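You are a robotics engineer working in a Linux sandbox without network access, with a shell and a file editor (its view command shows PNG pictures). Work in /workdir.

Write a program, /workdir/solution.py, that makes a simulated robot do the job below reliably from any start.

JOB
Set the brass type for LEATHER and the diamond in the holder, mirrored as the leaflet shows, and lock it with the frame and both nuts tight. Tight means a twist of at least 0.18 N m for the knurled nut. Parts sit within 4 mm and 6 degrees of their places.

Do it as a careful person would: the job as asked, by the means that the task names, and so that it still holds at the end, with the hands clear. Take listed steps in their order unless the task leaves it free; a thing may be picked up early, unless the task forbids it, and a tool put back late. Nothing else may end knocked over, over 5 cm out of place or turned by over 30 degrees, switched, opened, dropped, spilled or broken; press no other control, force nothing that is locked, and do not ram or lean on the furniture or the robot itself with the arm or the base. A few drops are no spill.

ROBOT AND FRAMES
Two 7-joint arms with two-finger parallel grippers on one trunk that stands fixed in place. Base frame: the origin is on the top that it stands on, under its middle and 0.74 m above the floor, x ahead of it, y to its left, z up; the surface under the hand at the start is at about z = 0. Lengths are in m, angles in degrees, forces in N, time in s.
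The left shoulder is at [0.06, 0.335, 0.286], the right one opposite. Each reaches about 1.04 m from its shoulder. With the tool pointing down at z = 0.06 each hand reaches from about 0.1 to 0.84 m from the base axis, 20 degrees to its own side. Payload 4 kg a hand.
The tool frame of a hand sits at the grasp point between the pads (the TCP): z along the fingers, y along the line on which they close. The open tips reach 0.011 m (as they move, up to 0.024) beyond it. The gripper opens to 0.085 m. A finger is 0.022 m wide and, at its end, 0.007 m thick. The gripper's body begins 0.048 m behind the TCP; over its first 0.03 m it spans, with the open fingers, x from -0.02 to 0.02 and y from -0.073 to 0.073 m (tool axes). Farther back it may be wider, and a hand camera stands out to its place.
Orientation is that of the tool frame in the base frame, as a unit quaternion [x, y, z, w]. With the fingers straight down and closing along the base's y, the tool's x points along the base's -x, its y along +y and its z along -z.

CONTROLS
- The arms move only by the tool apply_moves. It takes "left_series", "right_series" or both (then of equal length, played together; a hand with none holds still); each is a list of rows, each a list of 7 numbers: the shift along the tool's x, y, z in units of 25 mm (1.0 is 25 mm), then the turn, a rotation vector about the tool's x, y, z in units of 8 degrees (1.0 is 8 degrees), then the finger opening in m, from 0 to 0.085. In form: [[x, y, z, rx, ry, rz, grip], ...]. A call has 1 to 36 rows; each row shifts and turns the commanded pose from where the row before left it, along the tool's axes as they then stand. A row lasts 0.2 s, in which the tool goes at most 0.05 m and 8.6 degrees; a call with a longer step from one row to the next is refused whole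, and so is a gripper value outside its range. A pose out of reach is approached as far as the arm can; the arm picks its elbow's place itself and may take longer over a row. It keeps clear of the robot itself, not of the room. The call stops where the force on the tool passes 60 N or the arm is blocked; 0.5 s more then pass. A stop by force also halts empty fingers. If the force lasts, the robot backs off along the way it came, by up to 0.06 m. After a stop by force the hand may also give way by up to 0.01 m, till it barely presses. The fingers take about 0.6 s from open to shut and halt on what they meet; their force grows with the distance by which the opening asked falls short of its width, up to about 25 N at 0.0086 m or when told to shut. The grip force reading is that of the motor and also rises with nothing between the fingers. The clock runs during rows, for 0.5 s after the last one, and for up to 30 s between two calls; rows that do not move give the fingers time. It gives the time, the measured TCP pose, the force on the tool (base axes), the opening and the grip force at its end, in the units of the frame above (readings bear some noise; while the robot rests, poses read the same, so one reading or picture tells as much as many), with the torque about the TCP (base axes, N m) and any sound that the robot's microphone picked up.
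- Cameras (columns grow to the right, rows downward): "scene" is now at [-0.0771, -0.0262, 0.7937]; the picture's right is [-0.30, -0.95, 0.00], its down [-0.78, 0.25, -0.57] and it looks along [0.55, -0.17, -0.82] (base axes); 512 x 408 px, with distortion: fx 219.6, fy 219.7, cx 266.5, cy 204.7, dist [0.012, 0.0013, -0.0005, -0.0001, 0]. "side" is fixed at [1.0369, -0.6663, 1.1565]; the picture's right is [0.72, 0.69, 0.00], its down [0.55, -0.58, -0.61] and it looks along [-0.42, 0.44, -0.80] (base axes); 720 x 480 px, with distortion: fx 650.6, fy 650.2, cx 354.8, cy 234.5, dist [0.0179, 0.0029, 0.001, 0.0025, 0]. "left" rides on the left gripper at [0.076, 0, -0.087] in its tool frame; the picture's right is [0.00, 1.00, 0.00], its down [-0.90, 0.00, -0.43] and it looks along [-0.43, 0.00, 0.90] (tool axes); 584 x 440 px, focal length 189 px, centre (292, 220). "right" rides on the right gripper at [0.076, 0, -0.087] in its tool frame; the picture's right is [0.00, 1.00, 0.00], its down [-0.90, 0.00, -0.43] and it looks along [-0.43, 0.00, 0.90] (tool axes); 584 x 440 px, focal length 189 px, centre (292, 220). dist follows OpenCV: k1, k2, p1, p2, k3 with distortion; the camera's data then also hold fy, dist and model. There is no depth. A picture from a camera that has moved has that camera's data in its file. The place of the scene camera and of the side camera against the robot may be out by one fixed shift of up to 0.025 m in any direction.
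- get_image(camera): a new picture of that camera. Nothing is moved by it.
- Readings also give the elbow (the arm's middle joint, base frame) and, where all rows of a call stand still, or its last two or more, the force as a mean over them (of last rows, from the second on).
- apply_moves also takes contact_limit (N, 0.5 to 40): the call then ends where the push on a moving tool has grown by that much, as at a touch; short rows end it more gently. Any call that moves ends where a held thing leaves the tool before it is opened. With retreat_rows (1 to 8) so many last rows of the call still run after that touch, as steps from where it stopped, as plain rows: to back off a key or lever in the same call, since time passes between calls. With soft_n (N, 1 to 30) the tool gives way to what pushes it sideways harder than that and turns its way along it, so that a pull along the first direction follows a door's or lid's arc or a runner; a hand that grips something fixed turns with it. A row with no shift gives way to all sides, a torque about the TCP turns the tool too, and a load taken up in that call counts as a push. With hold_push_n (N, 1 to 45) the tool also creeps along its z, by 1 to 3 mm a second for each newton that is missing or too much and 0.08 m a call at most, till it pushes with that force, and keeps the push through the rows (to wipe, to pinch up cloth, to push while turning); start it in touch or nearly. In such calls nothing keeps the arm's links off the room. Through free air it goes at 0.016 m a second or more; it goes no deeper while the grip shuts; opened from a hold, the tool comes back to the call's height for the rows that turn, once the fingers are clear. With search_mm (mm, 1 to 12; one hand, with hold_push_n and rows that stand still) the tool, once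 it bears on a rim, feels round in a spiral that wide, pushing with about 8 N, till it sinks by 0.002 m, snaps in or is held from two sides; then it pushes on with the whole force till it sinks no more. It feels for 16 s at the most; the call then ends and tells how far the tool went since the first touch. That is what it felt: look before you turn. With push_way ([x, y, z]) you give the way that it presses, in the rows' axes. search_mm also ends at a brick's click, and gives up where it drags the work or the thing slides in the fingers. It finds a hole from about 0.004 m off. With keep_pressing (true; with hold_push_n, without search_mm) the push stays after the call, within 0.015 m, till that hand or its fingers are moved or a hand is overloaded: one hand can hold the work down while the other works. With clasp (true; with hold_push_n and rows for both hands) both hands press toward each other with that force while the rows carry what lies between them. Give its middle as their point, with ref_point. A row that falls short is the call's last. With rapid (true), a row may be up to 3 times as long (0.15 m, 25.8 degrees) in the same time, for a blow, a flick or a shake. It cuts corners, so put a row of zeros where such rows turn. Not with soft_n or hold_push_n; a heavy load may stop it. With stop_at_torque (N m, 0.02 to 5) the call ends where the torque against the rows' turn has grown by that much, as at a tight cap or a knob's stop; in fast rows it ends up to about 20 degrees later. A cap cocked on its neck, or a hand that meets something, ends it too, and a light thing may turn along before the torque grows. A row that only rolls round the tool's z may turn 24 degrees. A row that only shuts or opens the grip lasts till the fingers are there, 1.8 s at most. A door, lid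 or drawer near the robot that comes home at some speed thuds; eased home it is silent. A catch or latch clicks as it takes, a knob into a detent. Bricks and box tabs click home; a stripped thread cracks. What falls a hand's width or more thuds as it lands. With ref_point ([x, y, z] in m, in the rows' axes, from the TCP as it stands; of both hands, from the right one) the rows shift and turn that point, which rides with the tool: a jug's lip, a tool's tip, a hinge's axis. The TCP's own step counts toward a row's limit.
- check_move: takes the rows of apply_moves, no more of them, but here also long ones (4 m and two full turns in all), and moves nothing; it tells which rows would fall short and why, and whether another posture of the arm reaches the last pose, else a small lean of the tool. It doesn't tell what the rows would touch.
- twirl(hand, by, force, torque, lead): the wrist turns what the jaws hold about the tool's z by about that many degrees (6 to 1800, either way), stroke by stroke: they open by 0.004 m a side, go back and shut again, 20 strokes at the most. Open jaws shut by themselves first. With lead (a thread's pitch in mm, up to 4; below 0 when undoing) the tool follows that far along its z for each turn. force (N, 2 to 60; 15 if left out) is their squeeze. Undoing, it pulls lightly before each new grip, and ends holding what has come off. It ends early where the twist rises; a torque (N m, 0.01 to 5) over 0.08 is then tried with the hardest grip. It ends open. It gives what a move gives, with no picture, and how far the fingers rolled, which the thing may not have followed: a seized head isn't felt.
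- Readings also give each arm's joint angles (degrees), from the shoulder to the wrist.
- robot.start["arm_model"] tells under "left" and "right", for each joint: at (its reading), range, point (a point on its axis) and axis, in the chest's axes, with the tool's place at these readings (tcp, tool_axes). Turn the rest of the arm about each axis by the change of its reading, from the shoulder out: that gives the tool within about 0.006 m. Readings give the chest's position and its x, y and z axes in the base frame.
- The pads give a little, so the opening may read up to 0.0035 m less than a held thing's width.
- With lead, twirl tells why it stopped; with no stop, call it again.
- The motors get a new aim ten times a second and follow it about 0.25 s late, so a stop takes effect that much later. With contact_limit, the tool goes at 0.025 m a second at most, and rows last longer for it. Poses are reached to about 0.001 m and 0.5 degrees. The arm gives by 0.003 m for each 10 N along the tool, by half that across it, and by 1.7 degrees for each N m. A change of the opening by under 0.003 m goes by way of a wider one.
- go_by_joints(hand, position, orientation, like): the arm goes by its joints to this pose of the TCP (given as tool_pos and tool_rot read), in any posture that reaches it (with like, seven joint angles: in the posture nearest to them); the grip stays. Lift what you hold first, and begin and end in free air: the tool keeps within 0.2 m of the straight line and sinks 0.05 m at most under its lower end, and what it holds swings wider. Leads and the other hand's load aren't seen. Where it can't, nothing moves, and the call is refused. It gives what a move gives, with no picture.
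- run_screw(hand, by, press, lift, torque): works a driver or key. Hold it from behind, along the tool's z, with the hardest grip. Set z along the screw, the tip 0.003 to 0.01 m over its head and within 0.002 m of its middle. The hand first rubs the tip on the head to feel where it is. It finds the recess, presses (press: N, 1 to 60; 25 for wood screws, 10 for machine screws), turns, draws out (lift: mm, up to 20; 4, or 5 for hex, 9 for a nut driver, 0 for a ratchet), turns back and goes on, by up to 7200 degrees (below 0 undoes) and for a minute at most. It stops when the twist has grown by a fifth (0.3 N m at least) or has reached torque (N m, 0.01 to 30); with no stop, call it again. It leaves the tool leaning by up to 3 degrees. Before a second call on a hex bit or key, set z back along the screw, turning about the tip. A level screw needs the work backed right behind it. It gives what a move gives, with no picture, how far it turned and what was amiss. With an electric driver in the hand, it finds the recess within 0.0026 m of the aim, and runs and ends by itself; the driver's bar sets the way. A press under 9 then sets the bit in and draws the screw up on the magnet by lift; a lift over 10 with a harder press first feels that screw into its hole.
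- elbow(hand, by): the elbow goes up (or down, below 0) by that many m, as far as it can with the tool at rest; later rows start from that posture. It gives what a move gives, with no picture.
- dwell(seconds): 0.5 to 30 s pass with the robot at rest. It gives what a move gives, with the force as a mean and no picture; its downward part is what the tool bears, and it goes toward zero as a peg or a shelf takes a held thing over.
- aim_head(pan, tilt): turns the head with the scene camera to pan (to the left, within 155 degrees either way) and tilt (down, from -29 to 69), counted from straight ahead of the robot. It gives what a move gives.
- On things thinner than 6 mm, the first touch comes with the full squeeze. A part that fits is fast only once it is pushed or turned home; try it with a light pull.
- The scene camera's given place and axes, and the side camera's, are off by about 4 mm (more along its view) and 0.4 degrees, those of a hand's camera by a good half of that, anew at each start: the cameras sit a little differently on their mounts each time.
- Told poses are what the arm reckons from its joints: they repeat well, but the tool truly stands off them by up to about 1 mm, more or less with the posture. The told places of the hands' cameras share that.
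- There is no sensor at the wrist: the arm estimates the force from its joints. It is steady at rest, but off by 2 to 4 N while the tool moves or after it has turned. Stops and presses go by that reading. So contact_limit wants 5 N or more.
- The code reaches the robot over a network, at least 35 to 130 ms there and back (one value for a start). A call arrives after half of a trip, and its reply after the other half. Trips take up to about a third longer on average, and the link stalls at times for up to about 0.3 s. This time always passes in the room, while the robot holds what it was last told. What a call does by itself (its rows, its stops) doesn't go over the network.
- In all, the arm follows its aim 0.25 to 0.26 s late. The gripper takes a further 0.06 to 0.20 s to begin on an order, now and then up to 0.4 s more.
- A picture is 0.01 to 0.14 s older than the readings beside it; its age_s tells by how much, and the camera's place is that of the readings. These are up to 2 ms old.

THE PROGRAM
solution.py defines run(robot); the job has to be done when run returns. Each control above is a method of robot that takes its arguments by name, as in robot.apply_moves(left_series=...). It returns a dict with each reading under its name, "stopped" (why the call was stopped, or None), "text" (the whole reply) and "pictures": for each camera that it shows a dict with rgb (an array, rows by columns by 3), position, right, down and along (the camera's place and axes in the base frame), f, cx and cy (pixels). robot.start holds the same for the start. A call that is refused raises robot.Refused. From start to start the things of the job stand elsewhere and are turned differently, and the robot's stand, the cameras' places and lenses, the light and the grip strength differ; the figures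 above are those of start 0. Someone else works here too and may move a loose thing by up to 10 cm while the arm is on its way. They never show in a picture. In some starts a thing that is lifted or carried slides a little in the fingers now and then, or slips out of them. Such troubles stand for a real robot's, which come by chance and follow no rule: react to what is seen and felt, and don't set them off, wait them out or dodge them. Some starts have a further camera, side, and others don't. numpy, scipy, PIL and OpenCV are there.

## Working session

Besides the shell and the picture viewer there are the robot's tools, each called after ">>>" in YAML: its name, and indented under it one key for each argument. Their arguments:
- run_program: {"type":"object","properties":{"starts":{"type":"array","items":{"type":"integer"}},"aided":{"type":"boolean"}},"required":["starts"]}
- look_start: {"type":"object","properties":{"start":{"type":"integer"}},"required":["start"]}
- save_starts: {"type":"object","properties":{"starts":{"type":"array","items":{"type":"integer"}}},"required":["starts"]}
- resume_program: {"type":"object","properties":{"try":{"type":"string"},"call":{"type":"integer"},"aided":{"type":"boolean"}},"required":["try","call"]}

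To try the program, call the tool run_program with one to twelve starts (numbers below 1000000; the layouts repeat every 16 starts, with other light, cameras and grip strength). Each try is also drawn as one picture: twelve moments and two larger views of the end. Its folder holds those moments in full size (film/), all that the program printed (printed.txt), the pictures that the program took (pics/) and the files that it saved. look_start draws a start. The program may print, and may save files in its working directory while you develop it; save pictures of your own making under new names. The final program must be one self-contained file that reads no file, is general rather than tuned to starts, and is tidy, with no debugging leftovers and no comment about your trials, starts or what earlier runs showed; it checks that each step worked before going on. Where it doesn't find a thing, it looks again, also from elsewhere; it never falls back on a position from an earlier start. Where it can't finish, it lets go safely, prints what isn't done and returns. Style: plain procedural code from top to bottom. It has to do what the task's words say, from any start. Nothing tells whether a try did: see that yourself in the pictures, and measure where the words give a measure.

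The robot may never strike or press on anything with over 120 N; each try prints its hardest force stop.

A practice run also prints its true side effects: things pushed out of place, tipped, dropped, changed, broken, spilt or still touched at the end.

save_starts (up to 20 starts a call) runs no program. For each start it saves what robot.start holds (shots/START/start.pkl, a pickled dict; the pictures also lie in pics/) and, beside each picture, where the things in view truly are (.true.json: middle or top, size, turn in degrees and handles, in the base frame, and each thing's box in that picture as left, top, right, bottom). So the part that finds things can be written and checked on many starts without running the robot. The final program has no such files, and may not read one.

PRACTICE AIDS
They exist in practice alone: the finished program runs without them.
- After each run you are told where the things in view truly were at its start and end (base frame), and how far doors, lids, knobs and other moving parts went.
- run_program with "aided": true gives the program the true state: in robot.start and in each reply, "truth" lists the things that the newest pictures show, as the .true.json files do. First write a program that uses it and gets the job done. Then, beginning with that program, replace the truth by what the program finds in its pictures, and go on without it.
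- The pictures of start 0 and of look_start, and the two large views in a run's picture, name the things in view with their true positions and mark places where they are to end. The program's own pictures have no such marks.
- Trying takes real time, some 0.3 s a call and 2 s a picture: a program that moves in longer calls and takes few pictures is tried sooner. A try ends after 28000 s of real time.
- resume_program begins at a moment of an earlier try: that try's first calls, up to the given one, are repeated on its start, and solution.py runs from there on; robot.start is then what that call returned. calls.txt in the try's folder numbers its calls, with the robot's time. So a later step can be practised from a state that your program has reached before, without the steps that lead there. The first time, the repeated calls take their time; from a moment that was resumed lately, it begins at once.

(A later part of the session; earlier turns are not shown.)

```bash
cd /workdir; cat src/80_handling.py; cat src/90_main.py
```

```text
# ---------------------------------------------------------------- taking, carrying and setting a part

# Forces (N) that mean a touch and a part that is caught, and the twist (N m) of a tight nut.
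TOUCH, CAUGHT, TIGHT = 9, 20, 0.18
# A nut that is stiff before the first of these rolls is cocked; if free after the second, it has missed its thread.
LEAST_ROLL, MOST_ROLL = 1400, 3600
# How far above its seat a part is still clear of all, and how far above it the hand may be once it has gone in.
CLEAR_HEIGHTS = {**dict.fromkeys(TYPE_WIDTHS, 0.013), "frame": 0.024, "nut": 0.021}
SEATED_HEIGHTS = {**dict.fromkeys(TYPE_WIDTHS, 0.0045), "frame": 0.0055, "nut": 0.0105}


def look_again(job, part, point, far=True):
    """Forget where a part was and look for it at a point, or if it may be far from there, all around it."""
    forget(job, [part])
    job.dismissed = [spot for spot in job.dismissed if np.linalg.norm(spot[:2] - point[:2]) > 0.12]
    views = look_down(job, point * [1, 1, 0], 0.3, spread=0.08) if far or part.kind == "frame" else []
    for view in views:
        note_spots(job, view)
    if part.kind == "frame":
        find_frame(job, views)
    elif not far:
        identify(job, point)
    identify_all(job)


def sighted(job, view, kind, pose, in_seat=False):
    """A part's pose as it shows in one view; None if it is not about there. In the line only a type's face shows."""
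    if kind == "frame":
        seen, share = fit_outline([view], pose, ON_THE_LEVEL)
        if share < 0.7 or np.linalg.norm(seen[0] - pose[0]) > 0.01:
            return None
        return seen if on_holder(job, pose[0]) else fit_edges([view], seen, FRAME_EDGES, ON_THE_LEVEL, (2, 1.5))[0]
    patches, outline = [cut_out(hide_neighbours(job, view, pose[0]), pose[0])], float(not in_seat)
    if not patches[0]:
        return None
    seen = fit_looks(patches, kind, pose, SLIDING[:2] if kind == "nut" else SLIDING, 6, outline)
    if badness(patches, kind, seen, outline) > (0.11 if in_seat else 0.3) or np.linalg.norm(seen[0] - pose[0]) > 0.007:
        return None
    return seen if pose[1][2, 2] > 0.9 else pose


def take(job, way):
    """Go to a part, make sure of its place, grip it and lift it unless it is caught; True if it hangs in the hand.

    The flat side of a lying part may glare, so after a failure and a new look it is gripped even if it does not show.
    """
    part, hand, grasp = way.part, way.hand, way.grasp
    set_grip(job, hand, grasp.opening)
    if not go(job, hand, way.start):
        return False
    pose = sighted(job, look(job, hand), part.kind, part.pose)
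    if not pose and job.failures and not is_upright(part):
        pose = part.pose
    if pose:
        part.pose, tool = pose, tool_for(pose, grasp.hold)
        glide(job, hand, above(tool, 0.03))
        if press_toward(job, hand, tool, 0.005) < 0.003:
            width = set_grip(job, hand, 0)
            part.held = (abs(width - grasp.width) < 0.003 if way.to_seat
                         else grasp.width - 0.009 < width < grasp.opening - 0.004)
        lifted = part.held and glide(job, hand, above(tool), 0.005, contact_limit=CAUGHT)
        if still_holds(job, hand, part) and lifted:
            job.load[hand] = np.c_[place(grasp.hold, part_line(part)), np.full(9, 0.024)]
            return True
        part.held = False
        set_grip(job, hand, grasp.opening)
        glide(job, hand, above(tool), 0.01)
    look_again(job, part, part.pose[0])
    return False


def still_holds(job, hand, part):
    """Feel whether a part is still between the fingers."""
    if part.held and set_grip(job, hand, 0) < 0.006:
        print(f"The {NAMES[part.kind]} slipped out of the fingers.")
        part.held, job.load[hand] = False, NO_LOAD
    return part.held


def press_toward(job, hand, pose, step, beyond=0.0):
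    """Move gently to a pose, or so far below it, until something bears the hand; gives how far from it the hand ends.

    The force reading is unsteady, so a touch counts only once the next try gets no further.
    """
    distance = np.inf
    for _ in range(4):
        free = glide(job, hand, shifted(pose, -beyond * Z), step, contact_limit=TOUCH)
        before, distance = distance, np.linalg.norm(tool_pose(job, hand)[0] - pose[0])
        if free or distance < 0.002 or distance > before - 0.001:
            break
    return distance


def let_go(job, hand, part, opening):
    set_grip(job, hand, opening)
    part.held, job.load[hand] = False, NO_LOAD
    glide(job, hand, shifted(job.aim[hand], HOVER * Z))


def put_down(job, hand, part, grasp, pose):
    """Put the held part down at a pose that it hangs over, and see how it has come to rest."""
    tool = tool_for(pose, grasp.hold)
    if press_toward(job, hand, shifted(tool, 0.02 * Z), 0.01) < 0.003:
        press_toward(job, hand, tool, 0.002, beyond=0.005)
    let_go(job, hand, part, grasp.opening)
    look_again(job, part, pose[0], far=False)


def free_below(job, hand, part, grasp, pose):
    """Look whether the place that the held part hangs over is still free."""
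    view = look(job, hand)
    view["free"] &= ~hull_mask(view, [place(compose(view["tool"], grasp.hold), OUTLINES[part.kind])], 10)
    note_spots(job, view)
    return room_to_rest(job, part, grasp, pose, obstacles_for(job, hand))


def put_aside(job, hand, part, grasp):
    """Bring the held part to a free place on the table and say so; else put it straight down, or look for it."""
    for _ in range(3):
        if still_holds(job, hand, part):
            obstacles = obstacles_for(job, hand)
            goals = resting_goals(job, part, grasp, obstacles)
            ends = approaches(job, hand, joints_of(job, hand), grasp, goals, obstacles)
            end = next((end for end in ends[:24] if handy(job, part, end[1])), ends and ends[0])
            if (end and travel(job, hand, end[2]) and still_holds(job, hand, part)
                    and free_below(job, hand, part, grasp, end[1])):
                put_down(job, hand, part, grasp, end[1])
                return True
    if still_holds(job, hand, part):
        hanging = compose(job.aim[hand], grasp.hold)
        put_down(job, hand, part, grasp, shifted(hanging, -place(hanging, OUTLINES[part.kind])[:, 2].min() * Z))
    else:
        look_again(job, part, (part.pose[0] + 3 * tool_pose(job, hand)[0]) / 4)
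    return False


def insert(job, hand, part, tool):
    """Lower the held part into its seat, feeling for the way in; True if it went in, else it is lifted again.

    A type comes down beside its place and slides up to its neighbour.
    """
    clear, sunk, along = CLEAR_HEIGHTS[part.kind], SEATED_HEIGHTS[part.kind], job.holder[1][:, 0]
    aside = -0.005 * along * (part.kind in TYPE_WIDTHS)

    def height():
        return tool_pose(job, hand)[0][2] - tool[0][2]

    def short():
        return along @ (tool[0] - tool_pose(job, hand)[0])

    glide(job, hand, shifted(tool, aside + (clear + 0.02) * Z))
    if press_toward(job, hand, shifted(tool, aside + clear * Z), 0.005) < 0.003 and still_holds(job, hand, part):
        press_toward(job, hand, shifted(tool, clear * Z), 0.003)
        press_toward(job, hand, tool, 0.002, beyond=0.004)
        for _ in range(3):
            if height() > sunk and still_holds(job, hand, part):
                reply = job.robot.apply_moves(**{hand + "_series": [[0] * 7] * 2}, hold_push_n=10, search_mm=4,
                                              push_way=(-job.aim[hand][1][2]).tolist())
                take_reading(job, hand, reply, None)
                if aside.any() and height() < sunk:
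                    press_toward(job, hand, shifted(job.aim[hand], short() * along), 0.002)
        if height() < sunk and (not aside.any() or abs(short()) < 0.003) and still_holds(job, hand, part):
            return True
    glide(job, hand, shifted(job.aim[hand], (HOVER - height()) * Z), 0.005)
    return False


def tighten(job, hand):
    """Run the nut in the hand down its stud; True once it has gone down and twice withstood the twist that is asked.

    After each such stop the pads twist it harder, over several ribs of its knurl if they slip.
    """
    rolled = stops = 0
    for _ in range(8):
        take_reading(job, hand, job.robot.twirl(hand=hand, by=720, lead=1, torque=TIGHT), None)
        rolled += job.reading["fingers rolled"]
        stops = stops + 1 if "torque asked" in (job.reading["stopped"] or "") and rolled > LEAST_ROLL else 0
        if stops:
            take_reading(job, hand, job.robot.twirl(hand=hand, by=90, torque=2 * TIGHT), None)
        if stops == 2 or rolled > MOST_ROLL:
            break
    return stops == 2


def leave_in_seat(job, hand, part, grasp, pose):
    """Let go of a part that has gone into its seat, a nut once it is tight; True if it stays there."""
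    part.tight = part.kind == "nut" and tighten(job, hand)
    let_go(job, hand, part, grasp.width + 0.012)
    part.pose = pose
    if part.kind == "nut":
        seen = part.tight and pose
    else:
        seen = sighted(job, look(job, hand), part.kind, pose, in_seat=True)
    if not seen or not sits_in(part.kind, seen, pose):
        look_again(job, part, pose[0], far=False)
        return False
    part.pose = seen
    return True


def bring(job, way):
    """One go at taking a part to its seat, or to where it can be gripped better; True if it got there."""
    part, hand, grasp = way.part, way.hand, way.grasp
    if not take(job, way):
        return False
    if (way.to_seat and travel(job, hand, way.end) and still_holds(job, hand, part)
            and insert(job, hand, part, tool_for(way.goal, grasp.hold))):
        return leave_in_seat(job, hand, part, grasp, way.goal)
    return put_aside(job, hand, part, grasp) and not way.to_seat


# ---------------------------------------------------------------- the job

def start_job(robot):
    job = SimpleNamespace(robot=robot, reading=robot.start, parts=[], spots=[], dismissed=[], overview=[], boards=[],
                          surveys=0, failures=0, table={}, holder_for={}, parking=None,
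                          load=dict.fromkeys(HANDS, NO_LOAD), grip=dict.fromkeys(HANDS, WIDE_OPEN),
                          camera_error=dict.fromkeys(HANDS, np.zeros(6)))
    job.aim = {hand: tool_pose(job, hand) for hand in HANDS}
    return job


def find_room(job):
    """Find the holder and the leaflet, turning the head if the first pictures do not show them; True if found."""
    pictures = [(name, job.robot.start["pictures"][name]) for name in ("scene", "left", "right")]
    views = []
    for pan in (0, 35, -35, 70, -70, None):
        for name, picture in pictures:
            views.append(make_view(picture))
            if name in HANDS:
                fingers = [place(job.aim[name], hull) for hull in hand_hulls(WIDE_OPEN)]
                views[-1]["free"] = ~hull_mask(views[-1], fingers, 7)
            views[-1]["table"] = table_colour(views[-1], table_colour(views[-1]))
        found = find_holder_and_leaflet(views)
        if found:
            job.holder, job.leaflet = found
            job.room = room_obstacles(*found)
            job.parking = {hand: parking_posture(hand, job.room) for hand in HANDS}
            job.hands = sorted(HANDS, key=lambda hand: local(job.holder, SHOULDERS[hand])[1])
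            return True
        if pan is not None:
            job.reading = job.robot.aim_head(pan=pan, tilt=55)
            pictures = [("scene", job.robot.get_image(camera="scene")["pictures"]["scene"])]
    return False


def prepare(job):
    """Find the fixed things and make the hands' cameras ready; True if at least one hand can work."""
    if not find_room(job):
        return False
    for hand in job.hands[::-1]:
        if calibrate(job, hand):
            job.holder = job.holder_for[hand]
            job.room = room_obstacles(job.holder, job.leaflet)
    job.hands = [hand for hand in job.hands if hand in job.holder_for]
    return bool(job.hands)


def seated(job):
    """The parts that are in their seats, in the order of setting and up to the first gap."""
    done = []
    for kind, seat in SEATS:
        sitting = [part for part in job.parts if part.kind == kind
                   and any(sits_in(kind, part.pose, compose(holder, seat)) for holder in job.holder_for.values())]
        if not sitting:
            break
        done.append(sitting[0])
    return done


def loose(job):
    done = seated(job)
    return [part for part in job.parts if not any(part is other for other in done)]


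def search(job, afresh):
    """Look over the table for the parts that are not known yet, or afresh for all that are not set."""
    if afresh:
        forget(job, loose(job))
    survey(job)
    if all(part.kind != "frame" for part in job.parts):
        find_frame(job, job.overview)
    identify_all(job)


def check_line(job):
    """Look whether the types still stand in their seats, and identify whatever else lies on the holder."""
    done = seated(job)
    if 0 < len(done) <= len(LINE) and not any(part.kind == "frame" for part in strays(job)):
        views = look_down(job, job.holder[0], 0.21, spread=0.05)
        forget(job, [part for part in done
                     if views and not any(sighted(job, view, part.kind, part.pose, in_seat=True) for view in views)])
        job.dismissed = [spot for spot in job.dismissed if not on_holder(job, spot)]
        for view in views:
            note_spots(job, view)
        identify_all(job)


def strays(job):
    """The parts that lie on the holder out of their seats or their turn, in the order in which they can be cleared."""
    found = [part for part in loose(job) if any(on_holder(job, point) for point in place(part.pose, part_line(part)))]
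    return sorted(found, key=lambda part: (part.kind != "frame", local(job.holder, part.pose[0])[0]))


def candidates(job, kind):
    """The loose parts of a kind, the surest first; failing an upright type, the lying ones nearest to its width."""
    sure = [part for part in loose(job) if part.kind == kind and (is_upright(part) or kind not in TYPE_WIDTHS)]
    if sure or kind not in TYPE_WIDTHS:
        return sorted(sure, key=lambda part: part.doubt)
    lying = [part for part in loose(job) if part.kind in TYPE_WIDTHS and not is_upright(part)]
    return sorted(lying, key=lambda part: abs(TYPE_WIDTHS[part.kind] - TYPE_WIDTHS[kind]))


def misread(job):
    """The loose parts of those kinds of which searching again has still found too many, the most doubtful first."""
    stock, found = [kind for kind, _ in SEATS] + list(SPARES), [part.kind for part in job.parts]
    return sorted((part for part in loose(job) if job.surveys > 1 and is_upright(part)
                   and found.count(part.kind) > stock.count(part.kind)), key=lambda part: -part.doubt)


def next_way(job, skip):
    """What to take next and how: a stray on the holder, the part for the next seat, or one that hems these in."""
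    kind, seat = SEATS[len(seated(job))]
    astray = strays(job)
    wanted = astray or candidates(job, kind) or misread(job)
    tasks = [(part, seat if part.kind == kind and len(astray) < 2 else None) for part in wanted]
    tasks += [(other, None) for part in wanted for other in loose(job) if other is not part
              and np.linalg.norm(place(part.pose, part_line(part)) - other.pose[0], axis=1).min() < 0.05]
    return next((way for task in tasks if (way := plan(job, *task, skip))), None)


def work(job):
    """Fill the seats in their order, for as long as that makes headway."""
    most = goes = searches = 0
    while most < len(SEATS) and goes < 20 and searches < 4:
        way = next_way(job, job.failures // 2)
        if way:
            job.failures = 0 if bring(job, way) else job.failures + 1
            if job.failures or way.to_seat and len(seated(job)) == len(LINE):
                check_line(job)
        else:
            search(job, afresh=searches > 0)
        goes, searches = goes + 1, searches + (not way)
        if len(seated(job)) > most:
            most, goes, searches, job.failures = len(seated(job)), 0, 0, 0


def withdraw(job):
    """Lower whatever is still held until something bears it, let go of it, and take the hands away."""
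    for hand, part in itertools.product(job.hands, job.parts):
        if part.held and len(job.load[hand]):
            press_toward(job, hand, shifted(job.aim[hand], -job.aim[hand][0][2] * Z), 0.005)
            let_go(job, hand, part, job.reading[hand + "_width"] + BAR_PLAY)
    for hand in job.hands:
        park(job, hand)


def run(robot):
    job = start_job(robot)
    if not prepare(job):
        print("Nothing is done: the holder and the leaflet were not found.")
        return
    try:
        work(job)
    except robot.Refused as refusal:
        print("The robot refused a move:", refusal)
    withdraw(job)
    done = seated(job)
    missing = ["setting the " + NAMES[kind] for kind, _ in SEATS[len(done):]]
    missing += ["tightening a nut" for part in done if part.kind == "nut" and not part.tight]
    print("Not done: " + ", ".join(missing) if missing else "Done: the type is set and locked.")
```

```bash
cd /workdir; ls runs/033_start133; wc runs/033_start133/*.txt; cut -c1-260 runs/033_start133/log.txt | tail -150
```

```text
calls.txt
film
film.png
log.txt
pics
printed.txt
solution.py
w0004.pkl
w0006.pkl
w0008.pkl
w0010.pkl
w0014.pkl
w0016.pkl
w0018.pkl
w0020.pkl
w0022.pkl
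w0026.pkl
w0028.pkl
w0030.pkl
w0032.pkl
w0034.pkl
w0036.pkl
w0038.pkl
w0040.pkl
w0042.pkl
w0044.pkl
w0046.pkl
w0048.pkl
w0050.pkl
w0052.pkl
w0054.pkl
w0056.pkl
w0058.pkl
w0060.pkl
w0062.pkl
w0064.pkl
w0066.pkl
w0068.pkl
w0070.pkl
w0072.pkl
w0074.pkl
w0076.pkl
w0078.pkl
w0080.pkl
w0082.pkl
w0084.pkl
w0086.pkl
w0088.pkl
w0090.pkl
w0092.pkl
w0094.pkl
w0096.pkl
w0098.pkl
w0100.pkl
w0102.pkl
w0104.pkl
w0108.pkl
w0110.pkl
w0112.pkl
w0114.pkl
w0116.pkl
w0118.pkl
w0120.pkl
w0122.pkl
w0124.pkl
w0126.pkl
w0128.pkl
w0130.pkl
w0134.pkl
w0136.pkl
w0138.pkl
w0143.pkl
w0154.pkl
w0161.pkl
w0163.pkl
w0165.pkl
w0170.pkl
w0173.pkl
w0175.pkl
w0177.pkl
w0179.pkl
w0181.pkl
w0183.pkl
w0188.pkl
w0200.pkl
w0210.pkl
w0212.pkl
w0214.pkl
w0217.pkl
w0233.pkl
w0238.pkl
w0249.pkl
w0258.pkl
w0260.pkl
w0262.pkl
w0267.pkl
w0285.pkl
w0288.pkl
w0299.pkl
w0306.pkl
w0308.pkl
w0310.pkl
w0313.pkl
w0329.pkl
w0332.pkl
w0348.pkl
w0351.pkl
w0367.pkl
w0370.pkl
w0386.pkl
w0393.pkl
w0409.pkl
w0412.pkl
w0423.pkl
w0433.pkl
w0435.pkl
w0437.pkl
w0440.pkl
w0456.pkl
w0459.pkl
w0461.pkl
w0463.pkl
w0465.pkl
w0467.pkl
w0469.pkl
w0472.pkl
w0500.pkl
w0506.pkl
w0508.pkl
w0510.pkl
w0512.pkl
w0514.pkl
w0516.pkl
w0518.pkl
w0520.pkl
w0522.pkl
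w0524.pkl
w0526.pkl
w0528.pkl
w0531.pkl
w0540.pkl
w0547.pkl
w0549.pkl
w0551.pkl
w0554.pkl
w0563.pkl
w0570.pkl
w0572.pkl
w0574.pkl
w0577.pkl
w0587.pkl
w0589.pkl
w0591.pkl
w0593.pkl
w0595.pkl
w0597.pkl
w0599.pkl
w0601.pkl
w0603.pkl
w0605.pkl
w0607.pkl
w0609.pkl
w0611.pkl
w0613.pkl
w0615.pkl
w0618.pkl
w0627.pkl
w0634.pkl
w0636.pkl
w0638.pkl
w0640.pkl
w0642.pkl
w0644.pkl
w0646.pkl
w0648.pkl
w0650.pkl
w0652.pkl
w0654.pkl
w0656.pkl
w0658.pkl
w0660.pkl
w0662.pkl
w0664.pkl
w0666.pkl
w0668.pkl
w0670.pkl
w0672.pkl
w0674.pkl
w0676.pkl
w0678.pkl
w0681.pkl
w0683.pkl
w0685.pkl
w0687.pkl
w0689.pkl
w0691.pkl
w0693.pkl
w0695.pkl
w0697.pkl
w0699.pkl
w0701.pkl
w0703.pkl
w0705.pkl
w0707.pkl
w0709.pkl
w0711.pkl
w0713.pkl
w0715.pkl
w0717.pkl
w0719.pkl
w0721.pkl
w0723.pkl
w0725.pkl
w0727.pkl
w0729.pkl
w0731.pkl
w0733.pkl
w0735.pkl
w0737.pkl
w0739.pkl
w0741.pkl
w0743.pkl
w0745.pkl
w0747.pkl
w0749.pkl
w0751.pkl
w0753.pkl
w0755.pkl
w0760.pkl
w0762.pkl
w0764.pkl
w0766.pkl
w0768.pkl
w0770.pkl
w0772.pkl
w0774.pkl
w0776.pkl
w0778.pkl
w0780.pkl
w0782.pkl
w0784.pkl
w0786.pkl
w0788.pkl
w0790.pkl
w0792.pkl
w0794.pkl
w0796.pkl
w0798.pkl
w0800.pkl
w0802.pkl
w0804.pkl
w0806.pkl
w0808.pkl
w0810.pkl
w0812.pkl
w0814.pkl
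w0816.pkl
w0818.pkl
w0820.pkl
w0822.pkl
w0824.pkl
w0826.pkl
w0828.pkl
w0830.pkl
w0832.pkl
w0834.pkl
w0836.pkl
w0838.pkl
w0840.pkl
w0842.pkl
w0844.pkl
w0846.pkl
w0851.pkl
w0853.pkl
w0855.pkl
w0857.pkl
w0859.pkl
w0861.pkl
w0863.pkl
w0865.pkl
w0867.pkl
w0869.pkl
w0871.pkl
w0873.pkl
w0875.pkl
w0877.pkl
w0879.pkl
w0881.pkl
w0883.pkl
w0885.pkl
w0887.pkl
w0889.pkl
w0891.pkl
w0893.pkl
w0895.pkl
w0897.pkl
w0899.pkl
w0901.pkl
w0903.pkl
w0905.pkl
w0907.pkl
w0909.pkl
w0911.pkl
w0913.pkl
w0915.pkl
w0917.pkl
w0919.pkl
w0921.pkl
w0923.pkl
w0925.pkl
w0927.pkl
w0929.pkl
w0931.pkl
w0933.pkl
w0935.pkl
w0937.pkl
w0939.pkl
w0941.pkl
w0943.pkl
w0947.pkl
w0949.pkl
w0951.pkl
w0953.pkl
w0955.pkl
w0957.pkl
w0961.pkl
w0963.pkl
w0965.pkl
  966  3864 22947 runs/033_start133/calls.txt
  214  4142 18611 runs/033_start133/log.txt
    1    30   171 runs/033_start133/printed.txt
 1181  8036 41729 total
512 == plan T [467 57.6 12] skip 0 (right seat lean 0 to [509 -41.6 36]) cpu 0.0341
516 sighted 332 T  [0.4 -0.3 0 0 0 -0.1] 0.0626 (T off [0.8 -0.5 0] -138 0)
538 press [0.4 0 0.4] 0.004 stop (-0.3 -0.6 1.2) w 19.3 42.1
539 insert ok [0.5 0.1 0.4]
542 sighted 348 T seat [-1 0.1 0 0 0 -0.9] 0.0429 (T off [0.1 -0.4 0] 0 0)
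542 == plan H [380 63.5 12] skip 0 (right seat lean 0 to [491 -41.7 36]) cpu 0.0335
551 sighted 351 H  [-0.6 0.1 0 0 0 -0.7] 0.0689 (H off [1.4 -0.2 0] -147 0)
568 press [0.5 0.1 -0.2] 0.004  (-1.9 -0.4 6.4) w 18.8 42.1
569 insert ok [0.5 0.1 -0.2]
571 sighted 367 H seat [0.8 0.6 0 0 0 -0.4] 0.0466 (H off [0.5 -0.9 0] 180 0)
571 == plan E [580 -159 12] skip 0 (right seat lean 0 to [473 -41.7 36]) cpu 0.0342
574 sighted 370 E  [0 0 0 0 0 0] 0.0785 (E off [0.8 -0.2 0] -20 0)
590 press [0.2 0.1 -0.4] 0.004  (-1.2 -1 5.5) w 18.8 41.6
591 insert ok [0.3 0.1 -0.4]
594 sighted 386 E seat [-0.2 0.8 0 0 0 -0.7] 0.0467 (E off [1.4 -1.1 0] 0 0)
594 == plan R [84.9 -131 12] skip 0 (left seat lean 0 to [455 -41.1 36]) cpu 0.0217
605 sighted 393 R  [-2.6 -0.6 0 0 0 -0.2] 0.0716 (R off [-1 -1.6 0] -156 0)
626 press [-1.5 -1 -0.5] 0.004  (-3.6 0.6 5.6) w 18.8 42
627 insert ok [-1.5 -1 -0.5]
630 sighted 409 R seat [1.2 0.3 0 0 0 0.5] 0.0365 (R off [-0.6 -1.2 0] 0 0)
630 == plan D [42.5 -88.2 12] skip 0 (left move lean -15 to [499 58.4 12]) cpu 2.77
636 sighted 412 D  [1.8 1.6 0 0 0 -0.6] 0.0673 (D off [-0.4 -1.3 0] 177 0)
656 press [-0.3 0 -0.7] 0.005 stop (-0.6 0 0.6) w 12.3 42
658 look at D [499 58.4 12]
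671 recognise (433 435 437) [499 58.4 15.5] ((D 0.117 0 61 1) (D 0.117 0 -119 1)) (D off [0.6 0 0] -120 0) cpu 0.13
671 == plan D [499 58 12] skip 0 (right seat lean 0 to [437 -41.7 36]) cpu 0.0324
675 sighted 440 D  [-0.3 0.1 0 0 0 -1] 0.0809 (D off [0.8 0.2 0] -120 0)
694 press [0.2 -0.2 -0.4] 0.004 stop (0.6 1.2 1.5) w 18.8 41.2
694 insert ok [0.3 -0.1 -0.4]
697 sighted 456 D seat [-0.2 0.5 0 0 0 0.3] 0.0722 (D off [0.9 -0.7 0] -180 0)
697 check_line 8
703 sighted 459 L seat NONE 0.0722 (L off [1.7 -0.7 0] 0 0)
703 sighted 461 L seat [0.7 0.1 0 0 0 0] 0.0211 (L off [0.9 -0.8 0] 0 0)
703 sighted 459 E seat [1 0.5 0 0 0 0.4] 0.0374 (E off [0.3 -1.5 0] 0 0)
703 sighted 459 A seat [1.5 0.6 0 0 0 -0.4] 0.0357 (A off [0.2 -1.5 0] 0 0)
703 sighted 459 T seat [2 0.8 0 0 0 1] 0.0308 (T off [0.1 -1.2 0] 0 0)
703 sighted 459 H seat [0.5 0.6 0 0 0 0.2] 0.0293 (H off [0 -1.5 0] 180 0)
703 sighted 459 E seat [2 0.4 0 0 0 0.5] 0.0414 (E off [0.4 -1.5 0] 0 0)
703 sighted 459 R seat [-0.9 0 0 0 0 -0.1] 0.0536 (R off [0.2 -1.1 0] 0 0)
703 sighted 459 D seat [0.2 0.4 0 0 0 2.7] 0.0552 (D off [0.7 -1.2 0] -180 0)
711 recognise (465 467 469) [322 -5.8 15.5] () (D off [116 -36.2 20.5] -180 0) cpu 0.00364
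711 == plan frame [743 -92.3 23.5] skip 0 (right seat lean -15 to [499 -41.6 34.5]) cpu 0.612
716 sighted 472 frame  [0.2 -0.1 0 0 0 0.1] 0.943 (frame off [1 -0.9 0.5] 99 0)
740 press [0.1 -0.6 6.9] 0.004 stop (0.5 -1.9 -2.1) w 44 39.1
740 SEARCH (the right tool went since the first touch: [0.0018, -0.0068, 0.0007] stopped in row 2 (right hand): the held thing left the tool; the commanded pose is now the measured one)
758 SEARCH (the right tool went since the first touch: [-0.0001, -0.0022, 0.001])
775 SEARCH (the right tool went since the first touch: [-0.0022, -0.0005, 0.0002])
794 insert FAILED [-7.4 -13.8 49.7]
802 press [1.3 0.2 2.8] 0  (0.6 2.2 0.3) w 19.3 41.8
806 look at frame [499 58.4 2.5]
822 fit_frame (512 514 516) (([0.505 0.0604 0.0055] [-0.996 -0.0872 0 0.0872 -0.996 0 0 0 1])) [505 59.9 11.5] 177 tilt 0 1 (frame off [1.2 0.1 -1.5] 177 0) cpu 0.752
822 find_frame 516 (([505 59.9 11.5] 177 0 (frame off [1.2 0.1 -1.5] 177 0))) cpu 1.64
830 recognise (518 520 522) [502 57.7 15.5] ((H 0.28 0 0 1) (H 0.28 0 180 1) (H 0.281 0 0 1)) (H off [1.1 -0.2 0] 179 0) cpu 5.43
830 BRING FAILED
830 check_line 8
840 sighted 524 L seat [0.4 -0.4 0 0 0 -0.6] 0.0234 (L off [0.2 -0.3 0] 0 0)
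840 sighted 524 E seat [0.3 -1.2 0 0 0 0.9] 0.0428 (E off [1 -0.9 0] 0 0)
840 sighted 524 A seat [0.3 -1.2 0 0 0 0.1] 0.0344 (A off [0.4 -0.7 0] 0 0)
840 sighted 524 T seat NONE 0.299 (A off [20.1 -1.4 0] 0 0)
840 sighted 526 T seat NONE 0.253 (A off [20.1 -1.4 0] 0 0)
840 sighted 528 T seat NONE 0.461 (A off [20.1 -1.4 0] 0 0)
840 sighted 524 H seat NONE 0.15 (E off [-18.5 -1.9 0] 0 0)
840 sighted 526 H seat NONE 0.0871 (E off [-18.5 -1.9 0] 0 0)
840 sighted 528 H seat NONE 0.168 (E off [-18.5 -1.9 0] 0 0)
840 sighted 524 E seat [-0.1 -1.3 0 0 0 0.8] 0.0488 (E off [0.5 -0.8 0] 0 0)
840 sighted 524 R seat [-4.3 -1.2 0 0 0 0.2] 0.0461 (R off [1.6 0.1 0] 0 0)
840 sighted 524 D seat [-1.9 -0.6 0 0 0 0.4] 0.0619 (D off [0.8 -0.1 0] 180 0)
840 == plan D [437 -41.3 36] skip 0 (right move lean 0 to [500 -152 12]) cpu 3.2
847 sighted 531 D  [-1.6 -0.5 0 0 0 -0.1] 0.175 (D off [0.5 -0.2 0] 180 0)
863 press [0 -0.1 -0.2] 0.005 stop (0 -0.8 2.3) w 19.3 41.7
865 look at D [500 -152 12]
873 recognise (547 549 551) [500 -152 15.5] ((D 0.133 0 0 1) (D 0.133 0 -180 1)) (D off [0.8 -1 0] 180 0) cpu 0.177
873 == plan R [457 -40.8 36] skip 0 (right move lean 0 to [560 -152 12]) cpu 3.56
879 sighted 554 R  [-3.7 -0.8 0 0 0 -0.2] 0.159 (R off [1 -0.3 0] 0 0)
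896 press [-0.2 0 0.1] 0.005 stop (0.6 -0.2 0.8) w 18.8 41.4
898 look at R [560 -152 12]
906 recognise (570 572 574) [560 -152 15.5] ((R 0.095 0 0 1) (F 0.167 0 0 1) (F 0.23 0 -10 1)) (R off [0.7 -1.3 0] 0 0) cpu 0.193
906 == plan E [473 -40.9 36] skip 0 (right move lean 0 to [440 -152 12]) cpu 3.59
912 sighted 577 E  [-0.5 -1.1 0 0 0 2.4] 0.178 (E off [0.8 -1 0] 0 0)
920 PRINT The letter E slipped out of the fingers.
922 LOOK AGAIN E [472 -42 36]
936 recognise (593 595 597) [467 -44.9 38.6] ((E 0.212 0.024 1 1) (E 0.213 0.024 1 1) (E 0.32 0.024 180 1)) (E off [0.3 -0.6 0] 0 0) cpu 7.76
949 recognise (599 601 603) [502 57.1 15.5] ((H 0.258 0 -1 1) (H 0.258 0 179 1) (T 0.269 0 -1 1)) (H off [0.6 -0.4 0] 179 0) cpu 4.82
961 recognise (605 607 609) [514 52 15.5] ((T 0.201 0 -1 1) (T 0.202 0 -2 1) (T 0.212 0 10 0.9)) (T off [0.5 -0.6 0] -1 0) cpu 4.64
961 TAKE FAILED
961 BRING FAILED
961 check_line 3
972 sighted 611 L seat [1.8 -0.5 0 0 0 -0.9] 0.0202 (L off [-1.1 -0.3 0] 0 0)
972 sighted 611 E seat [1.6 -1.2 0 0 0 3.4] 0.0395 (E off [-0.3 -0.9 0] 0 0)
972 sighted 611 A seat [1.6 -1 0 0 0 -1.1] 0.0505 (A off [-0.9 -0.8 0] 0 0)
972 == plan E [466 -41.4 36] skip 0 (right move lean 0 to [440 -152 12]) cpu 4.19
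983 sighted 618 E  [-1 0 0 0 0 -0.6] 0.16 (E off [1.3 -0.6 0] 0 0)
1000 press [-0.2 0 -0.1] 0.005 stop (1.2 -0.5 1.3) w 19.3 41.5
1002 look at E [440 -152 12]
1009 recognise (634 636 638) [440 -152 15.5] ((E 0.107 0 -1 1) (E 0.281 0 -180 1)) (E off [0 -0.3 0] -1 0) cpu 0.213
1009 search False
1038 survey (640 642 644 646 648 650 652 654) ([695 -30] [718 -166] [533 54] [756 -156])
1044 recognise (656 658 660) [533 53.7 15.5] ((T 0.218 0 -1 1) (T 0.218 0 0 1) (T 0.277 0 180 1)) (T off [0.8 -0.5 0] -1 0) cpu 5.47
1058 recognise (662 664 666) [695 -30.2 15.5] () (L off [-133 -11.8 20.5] 0 0) cpu 0.00438
1064 recognise (668 670 672) [718 -166 15.5] () (nut off [-127 -45.6 -3.5] -88 0) cpu 0.00979
1071 recognise (674 676 678) [756 -156 15.5] ((R 0.402 0.009 87 0.9) (R 0.406 0.009 152 1) (N 0.421 0.009 82 0.9)) (nut off [-142 -50.8 -10.3] -88 0) cpu 2.22
1071 search True
1102 survey (681 683 685 687 689 691 693 695) ([120 -11] [173 -72] [495 57] [436 -154] [494 -153] [552 -152] [590 -212] [867 82] [717 -31] [755 -155])
1112 fit_frame (697 699 701) (([0.505 0.0604 0.0055] [-0.996 -0.0872 0 0.0872 -0.996 0 0 0 1])) [505 59.9 11.5] 177 tilt 0 1 (frame off [1.3 0.1 -1.5] 177 0) cpu 0.895
1112 find_frame 701 (([505 59.9 11.5] 177 0 (frame off [1.3 0.1 -1.5] 177 0))) cpu 2.32
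1120 recognise (703 705 707) [495 57.3 15.5] ((T 0.23 0 -1 1) (T 0.251 0 178 1) (H 0.297 0 -1 1)) (T off [1.1 0.1 0] -1 0) cpu 6.19
1134 recognise (709 711 713) [436 -154 15.5] ((E 0.094 0 -1 1) (E 0.286 0 -179 1) (E 0.29 0 -90 1)) (E off [0.4 0.2 0] -1 0) cpu 0.194
1141 recognise (715 717 719) [494 -153 15.5] ((D 0.101 0 -1 1) (D 0.101 0 179 1)) (D off [1.2 -0.8 0] 180 0) cpu 0.179
1148 recognise (721 723 725) [552 -152 15.5] ((R 0.117 0 0 1) (F 0.253 0 1 1) (F 0.29 0 -6 1)) (R off [0.8 -1.1 0] 0 0) cpu 0.205
1154 recognise (727 729 731) [590 -212 15.5] ((nut 0.041 0 2 1) (nut 0.123 0 -156 0) (nut 0.124 0 -175 0)) (nut off [1.2 -0.1 0.5] -88 0) cpu 0.757
1161 recognise (733 735 737) [718 -166 15.5] () (nut off [-127 -45.8 -3.5] -88 0) cpu 0.00614
1168 recognise (739 741 743) [717 -30.9 15.5] () (L off [-155 -11.1 20.5] 0 0) cpu 0.00395
1174 recognise (745 747 749) [755 -155 15.5] () (nut off [-164 -56.7 -3.5] -88 0) cpu 0.00446
1180 recognise (751 753 755) [867 82.1 15.5] ((nut 0.055 0 2 1) (nut 0.115 0 -169 0) (nut 0.122 0 52 0)) (nut off [0.9 -0.9 0.5] -102 0) cpu 0.572
1195 recognise (760 762 764) [173 -71.7 15.5] ((N 0.059 0.009 -3 1) (N 0.059 0.009 177 1) (T 0.272 0.009 -58 1)) (N off [0.1 -0.3 0] -2 0) cpu 0.233
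1201 recognise (766 768 770) [120 -11 15.5] ((F 0.065 0.009 5 1) (F 0.508 0.009 179 1) (L 0.532 0 25 1)) (F off [0.3 -0.1 0] 5 0) cpu 0.187
1201 search True
1226 survey (772 774 776 778 780 782 784 786) ([121 -11] [174 -73] [437 -154] [496 -153] [553 -153] [589 -211] [718 -166] [867 82] [712 -31] [756 -156] [516 60])
1236 fit_frame (788 790 792) (([0.505 0.0604 0.0055] [-0.996 -0.0872 0 0.0872 -0.996 0 0 0 1])) [505 59.9 11.5] 177 tilt 0 1 (frame off [1.2 0.1 -1.5] 177 0) cpu 0.784
1236 find_frame 792 (([505 59.9 11.5] 177 0 (frame off [1.2 0.1 -1.5] 177 0))) cpu 2.16
1243 recognise (794 796 798) [516 59.7 15.5] ((T 0.23 0 0 1) (T 0.231 0 -1 1) (H 0.265 0 0 1)) (T off [0.9 -0.4 0] -1 0) cpu 4.54
1257 recognise (800 802 804) [437 -154 15.5] ((E 0.087 0 -1 1) (E 0.271 0 180 1) (E 0.288 0 -91 1)) (E off [0.3 0.1 0] -1 0) cpu 0.231
1264 recognise (806 808 810) [496 -153 15.5] ((D 0.102 0 -2 1) (D 0.102 0 178 1)) (D off [1.2 -0.8 0] 180 0) cpu 0.181
1271 recognise (812 814 816) [553 -153 15.5] ((R 0.102 0 0 1) (F 0.244 0 0 1)) (R off [0.9 -1.1 0] 0 0) cpu 0.15
1278 recognise (818 820 822) [589 -211 15.5] ((nut 0.04 0 0 1) (L 0.147 0 94 -1) (L 0.147 0 -86 -1)) (nut off [1.3 -0.2 0.5] -88 0) cpu 0.796
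1285 recognise (824 826 828) [718 -166 15.5] () (nut off [-128 -45.6 -3.5] -88 0) cpu 0.00519
1291 recognise (830 832 834) [712 -31.3 15.5] () (L off [-150 -10.7 20.5] 0 0) cpu 0.00355
1297 recognise (836 838 840) [756 -156 15.5] () (nut off [-165 -56.5 -3.5] -88 0) cpu 0.0036
1306 recognise (842 844 846) [867 82.1 15.5] ((nut 0.052 0 -2 1) (nut 0.117 0 -169 0) (nut 0.121 0 59 0)) (nut off [0.7 -1.2 0.5] -102 0) cpu 0.477
1320 recognise (851 853 855) [174 -72.9 15.5] ((N 0.057 0.009 -2 1) (N 0.057 0.009 178 1) (T 0.278 0.009 -57 1)) (N off [0.3 -0.1 0] -2 0) cpu 0.226
1326 recognise (857 859 861) [121 -11.3 15.5] ((F 0.072 0.009 3 1) (T 0.246 0.009 6 1) (L 0.483 0 -81 1)) (F off [0.4 0 0] 5 0) cpu 0.161
1326 search True
1350 survey (863 865 867 869 871 873 875 877) ([121 -11] [172 -72] [480 61] [438 -156] [496 -154] [695 -31] [554 -153] [590 -211] [719 -166] [868 82] [728 -29] [513 58] [756 -156])
1359 fit_frame (879 881 883) (([0.505 0.0604 0.0055] [-0.996 -0.0872 0 0.0872 -0.996 0 0 0 1])) [505 59.8 11.5] 177 tilt 0 1 (frame off [1.3 0.2 -1.5] 177 0) cpu 0.739
1359 find_frame 883 (([505 59.8 11.5] 177 0 (frame off [1.3 0.2 -1.5] 177 0))) cpu 2.01
1366 recognise (885 887 889) [480 61.4 15.5] ((H 0.242 0 -1 1) (H 0.242 0 179 1) (H 0.243 0 -1 1)) (H off [1 -0.2 0] 179 0) cpu 5.17
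1381 recognise (891 893 895) [438 -156 15.5] ((E 0.1 0 -1 1) (E 0.286 0 180 1) (E 0.294 0 -91 1)) (E off [0.3 0.1 0] -1 0) cpu 0.141
1388 recognise (897 899 901) [496 -154 15.5] ((D 0.09 0 0 1) (D 0.09 0 180 1)) (D off [1.2 -0.7 0] 180 0) cpu 0.17
1395 recognise (903 905 907) [554 -153 15.5] ((R 0.108 0 0 1) (F 0.237 0 1 1) (F 0.312 0 -11 1)) (R off [0.8 -0.8 0] 0 0) cpu 0.184
1403 recognise (909 911 913) [590 -211 15.5] ((nut 0.036 0 4 1) (nut 0.125 0 -166 0) (nut 0.13 0 48 0)) (nut off [1.2 -0.1 0.5] -88 0) cpu 0.647
1411 recognise (915 917 919) [719 -166 15.5] () (nut off [-128 -45.6 -3.5] -88 0) cpu 0.00528
1418 recognise (921 923 925) [695 -30.6 15.5] () (L off [-133 -11.4 20.5] 0 0) cpu 0.00341
1424 recognise (927 929 931) [513 57.6 15.5] ((T 0.227 0 -2 1) (T 0.228 0 -1 1) (T 0.252 0 -180 1)) (T off [0.9 -0.6 0] -1 0) cpu 4.52
1441 recognise (933 935 937) [172 -72 15.5] ((N 0.057 0.009 -2 1) (N 0.057 0.009 178 1) (T 0.284 0.009 -57 1)) (N off [0.1 -0.1 0] -2 0) cpu 0.237
1448 recognise (939 941 943) [121 -11.3 15.5] ((F 0.069 0.009 5 1) (F 0.498 0.009 -179 1) (L 0.522 0 -123 1)) (F off [0.5 -0.1 0] 5 0) cpu 0.16
1459 recognise (947 949 951) [728 -29.2 15.5] () (L off [-166 -12.8 20.5] 0 0) cpu 0.00355
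1465 recognise (953 955 957) [756 -156 15.5] ((E 0.4 0.009 -8 0.9) (E 0.414 0.009 4 0.9) (F 0.427 0.009 66 1)) (nut off [-151 -38.6 -12.5] -88 0) cpu 2.79
1480 recognise (961 963 965) [868 82.3 15.5] ((nut 0.056 0 3 1) (nut 0.118 0 -171 0) (nut 0.12 0 59 0)) (nut off [0.8 -1.1 0.5] -102 0) cpu 0.432
1484 PRINT Not done: setting the letter T, setting the letter H, setting the letter E, setting the letter R, setting the diamond, setting the frame, setting the nut, setting the nut
1484 end cpu 169 calls 966
```

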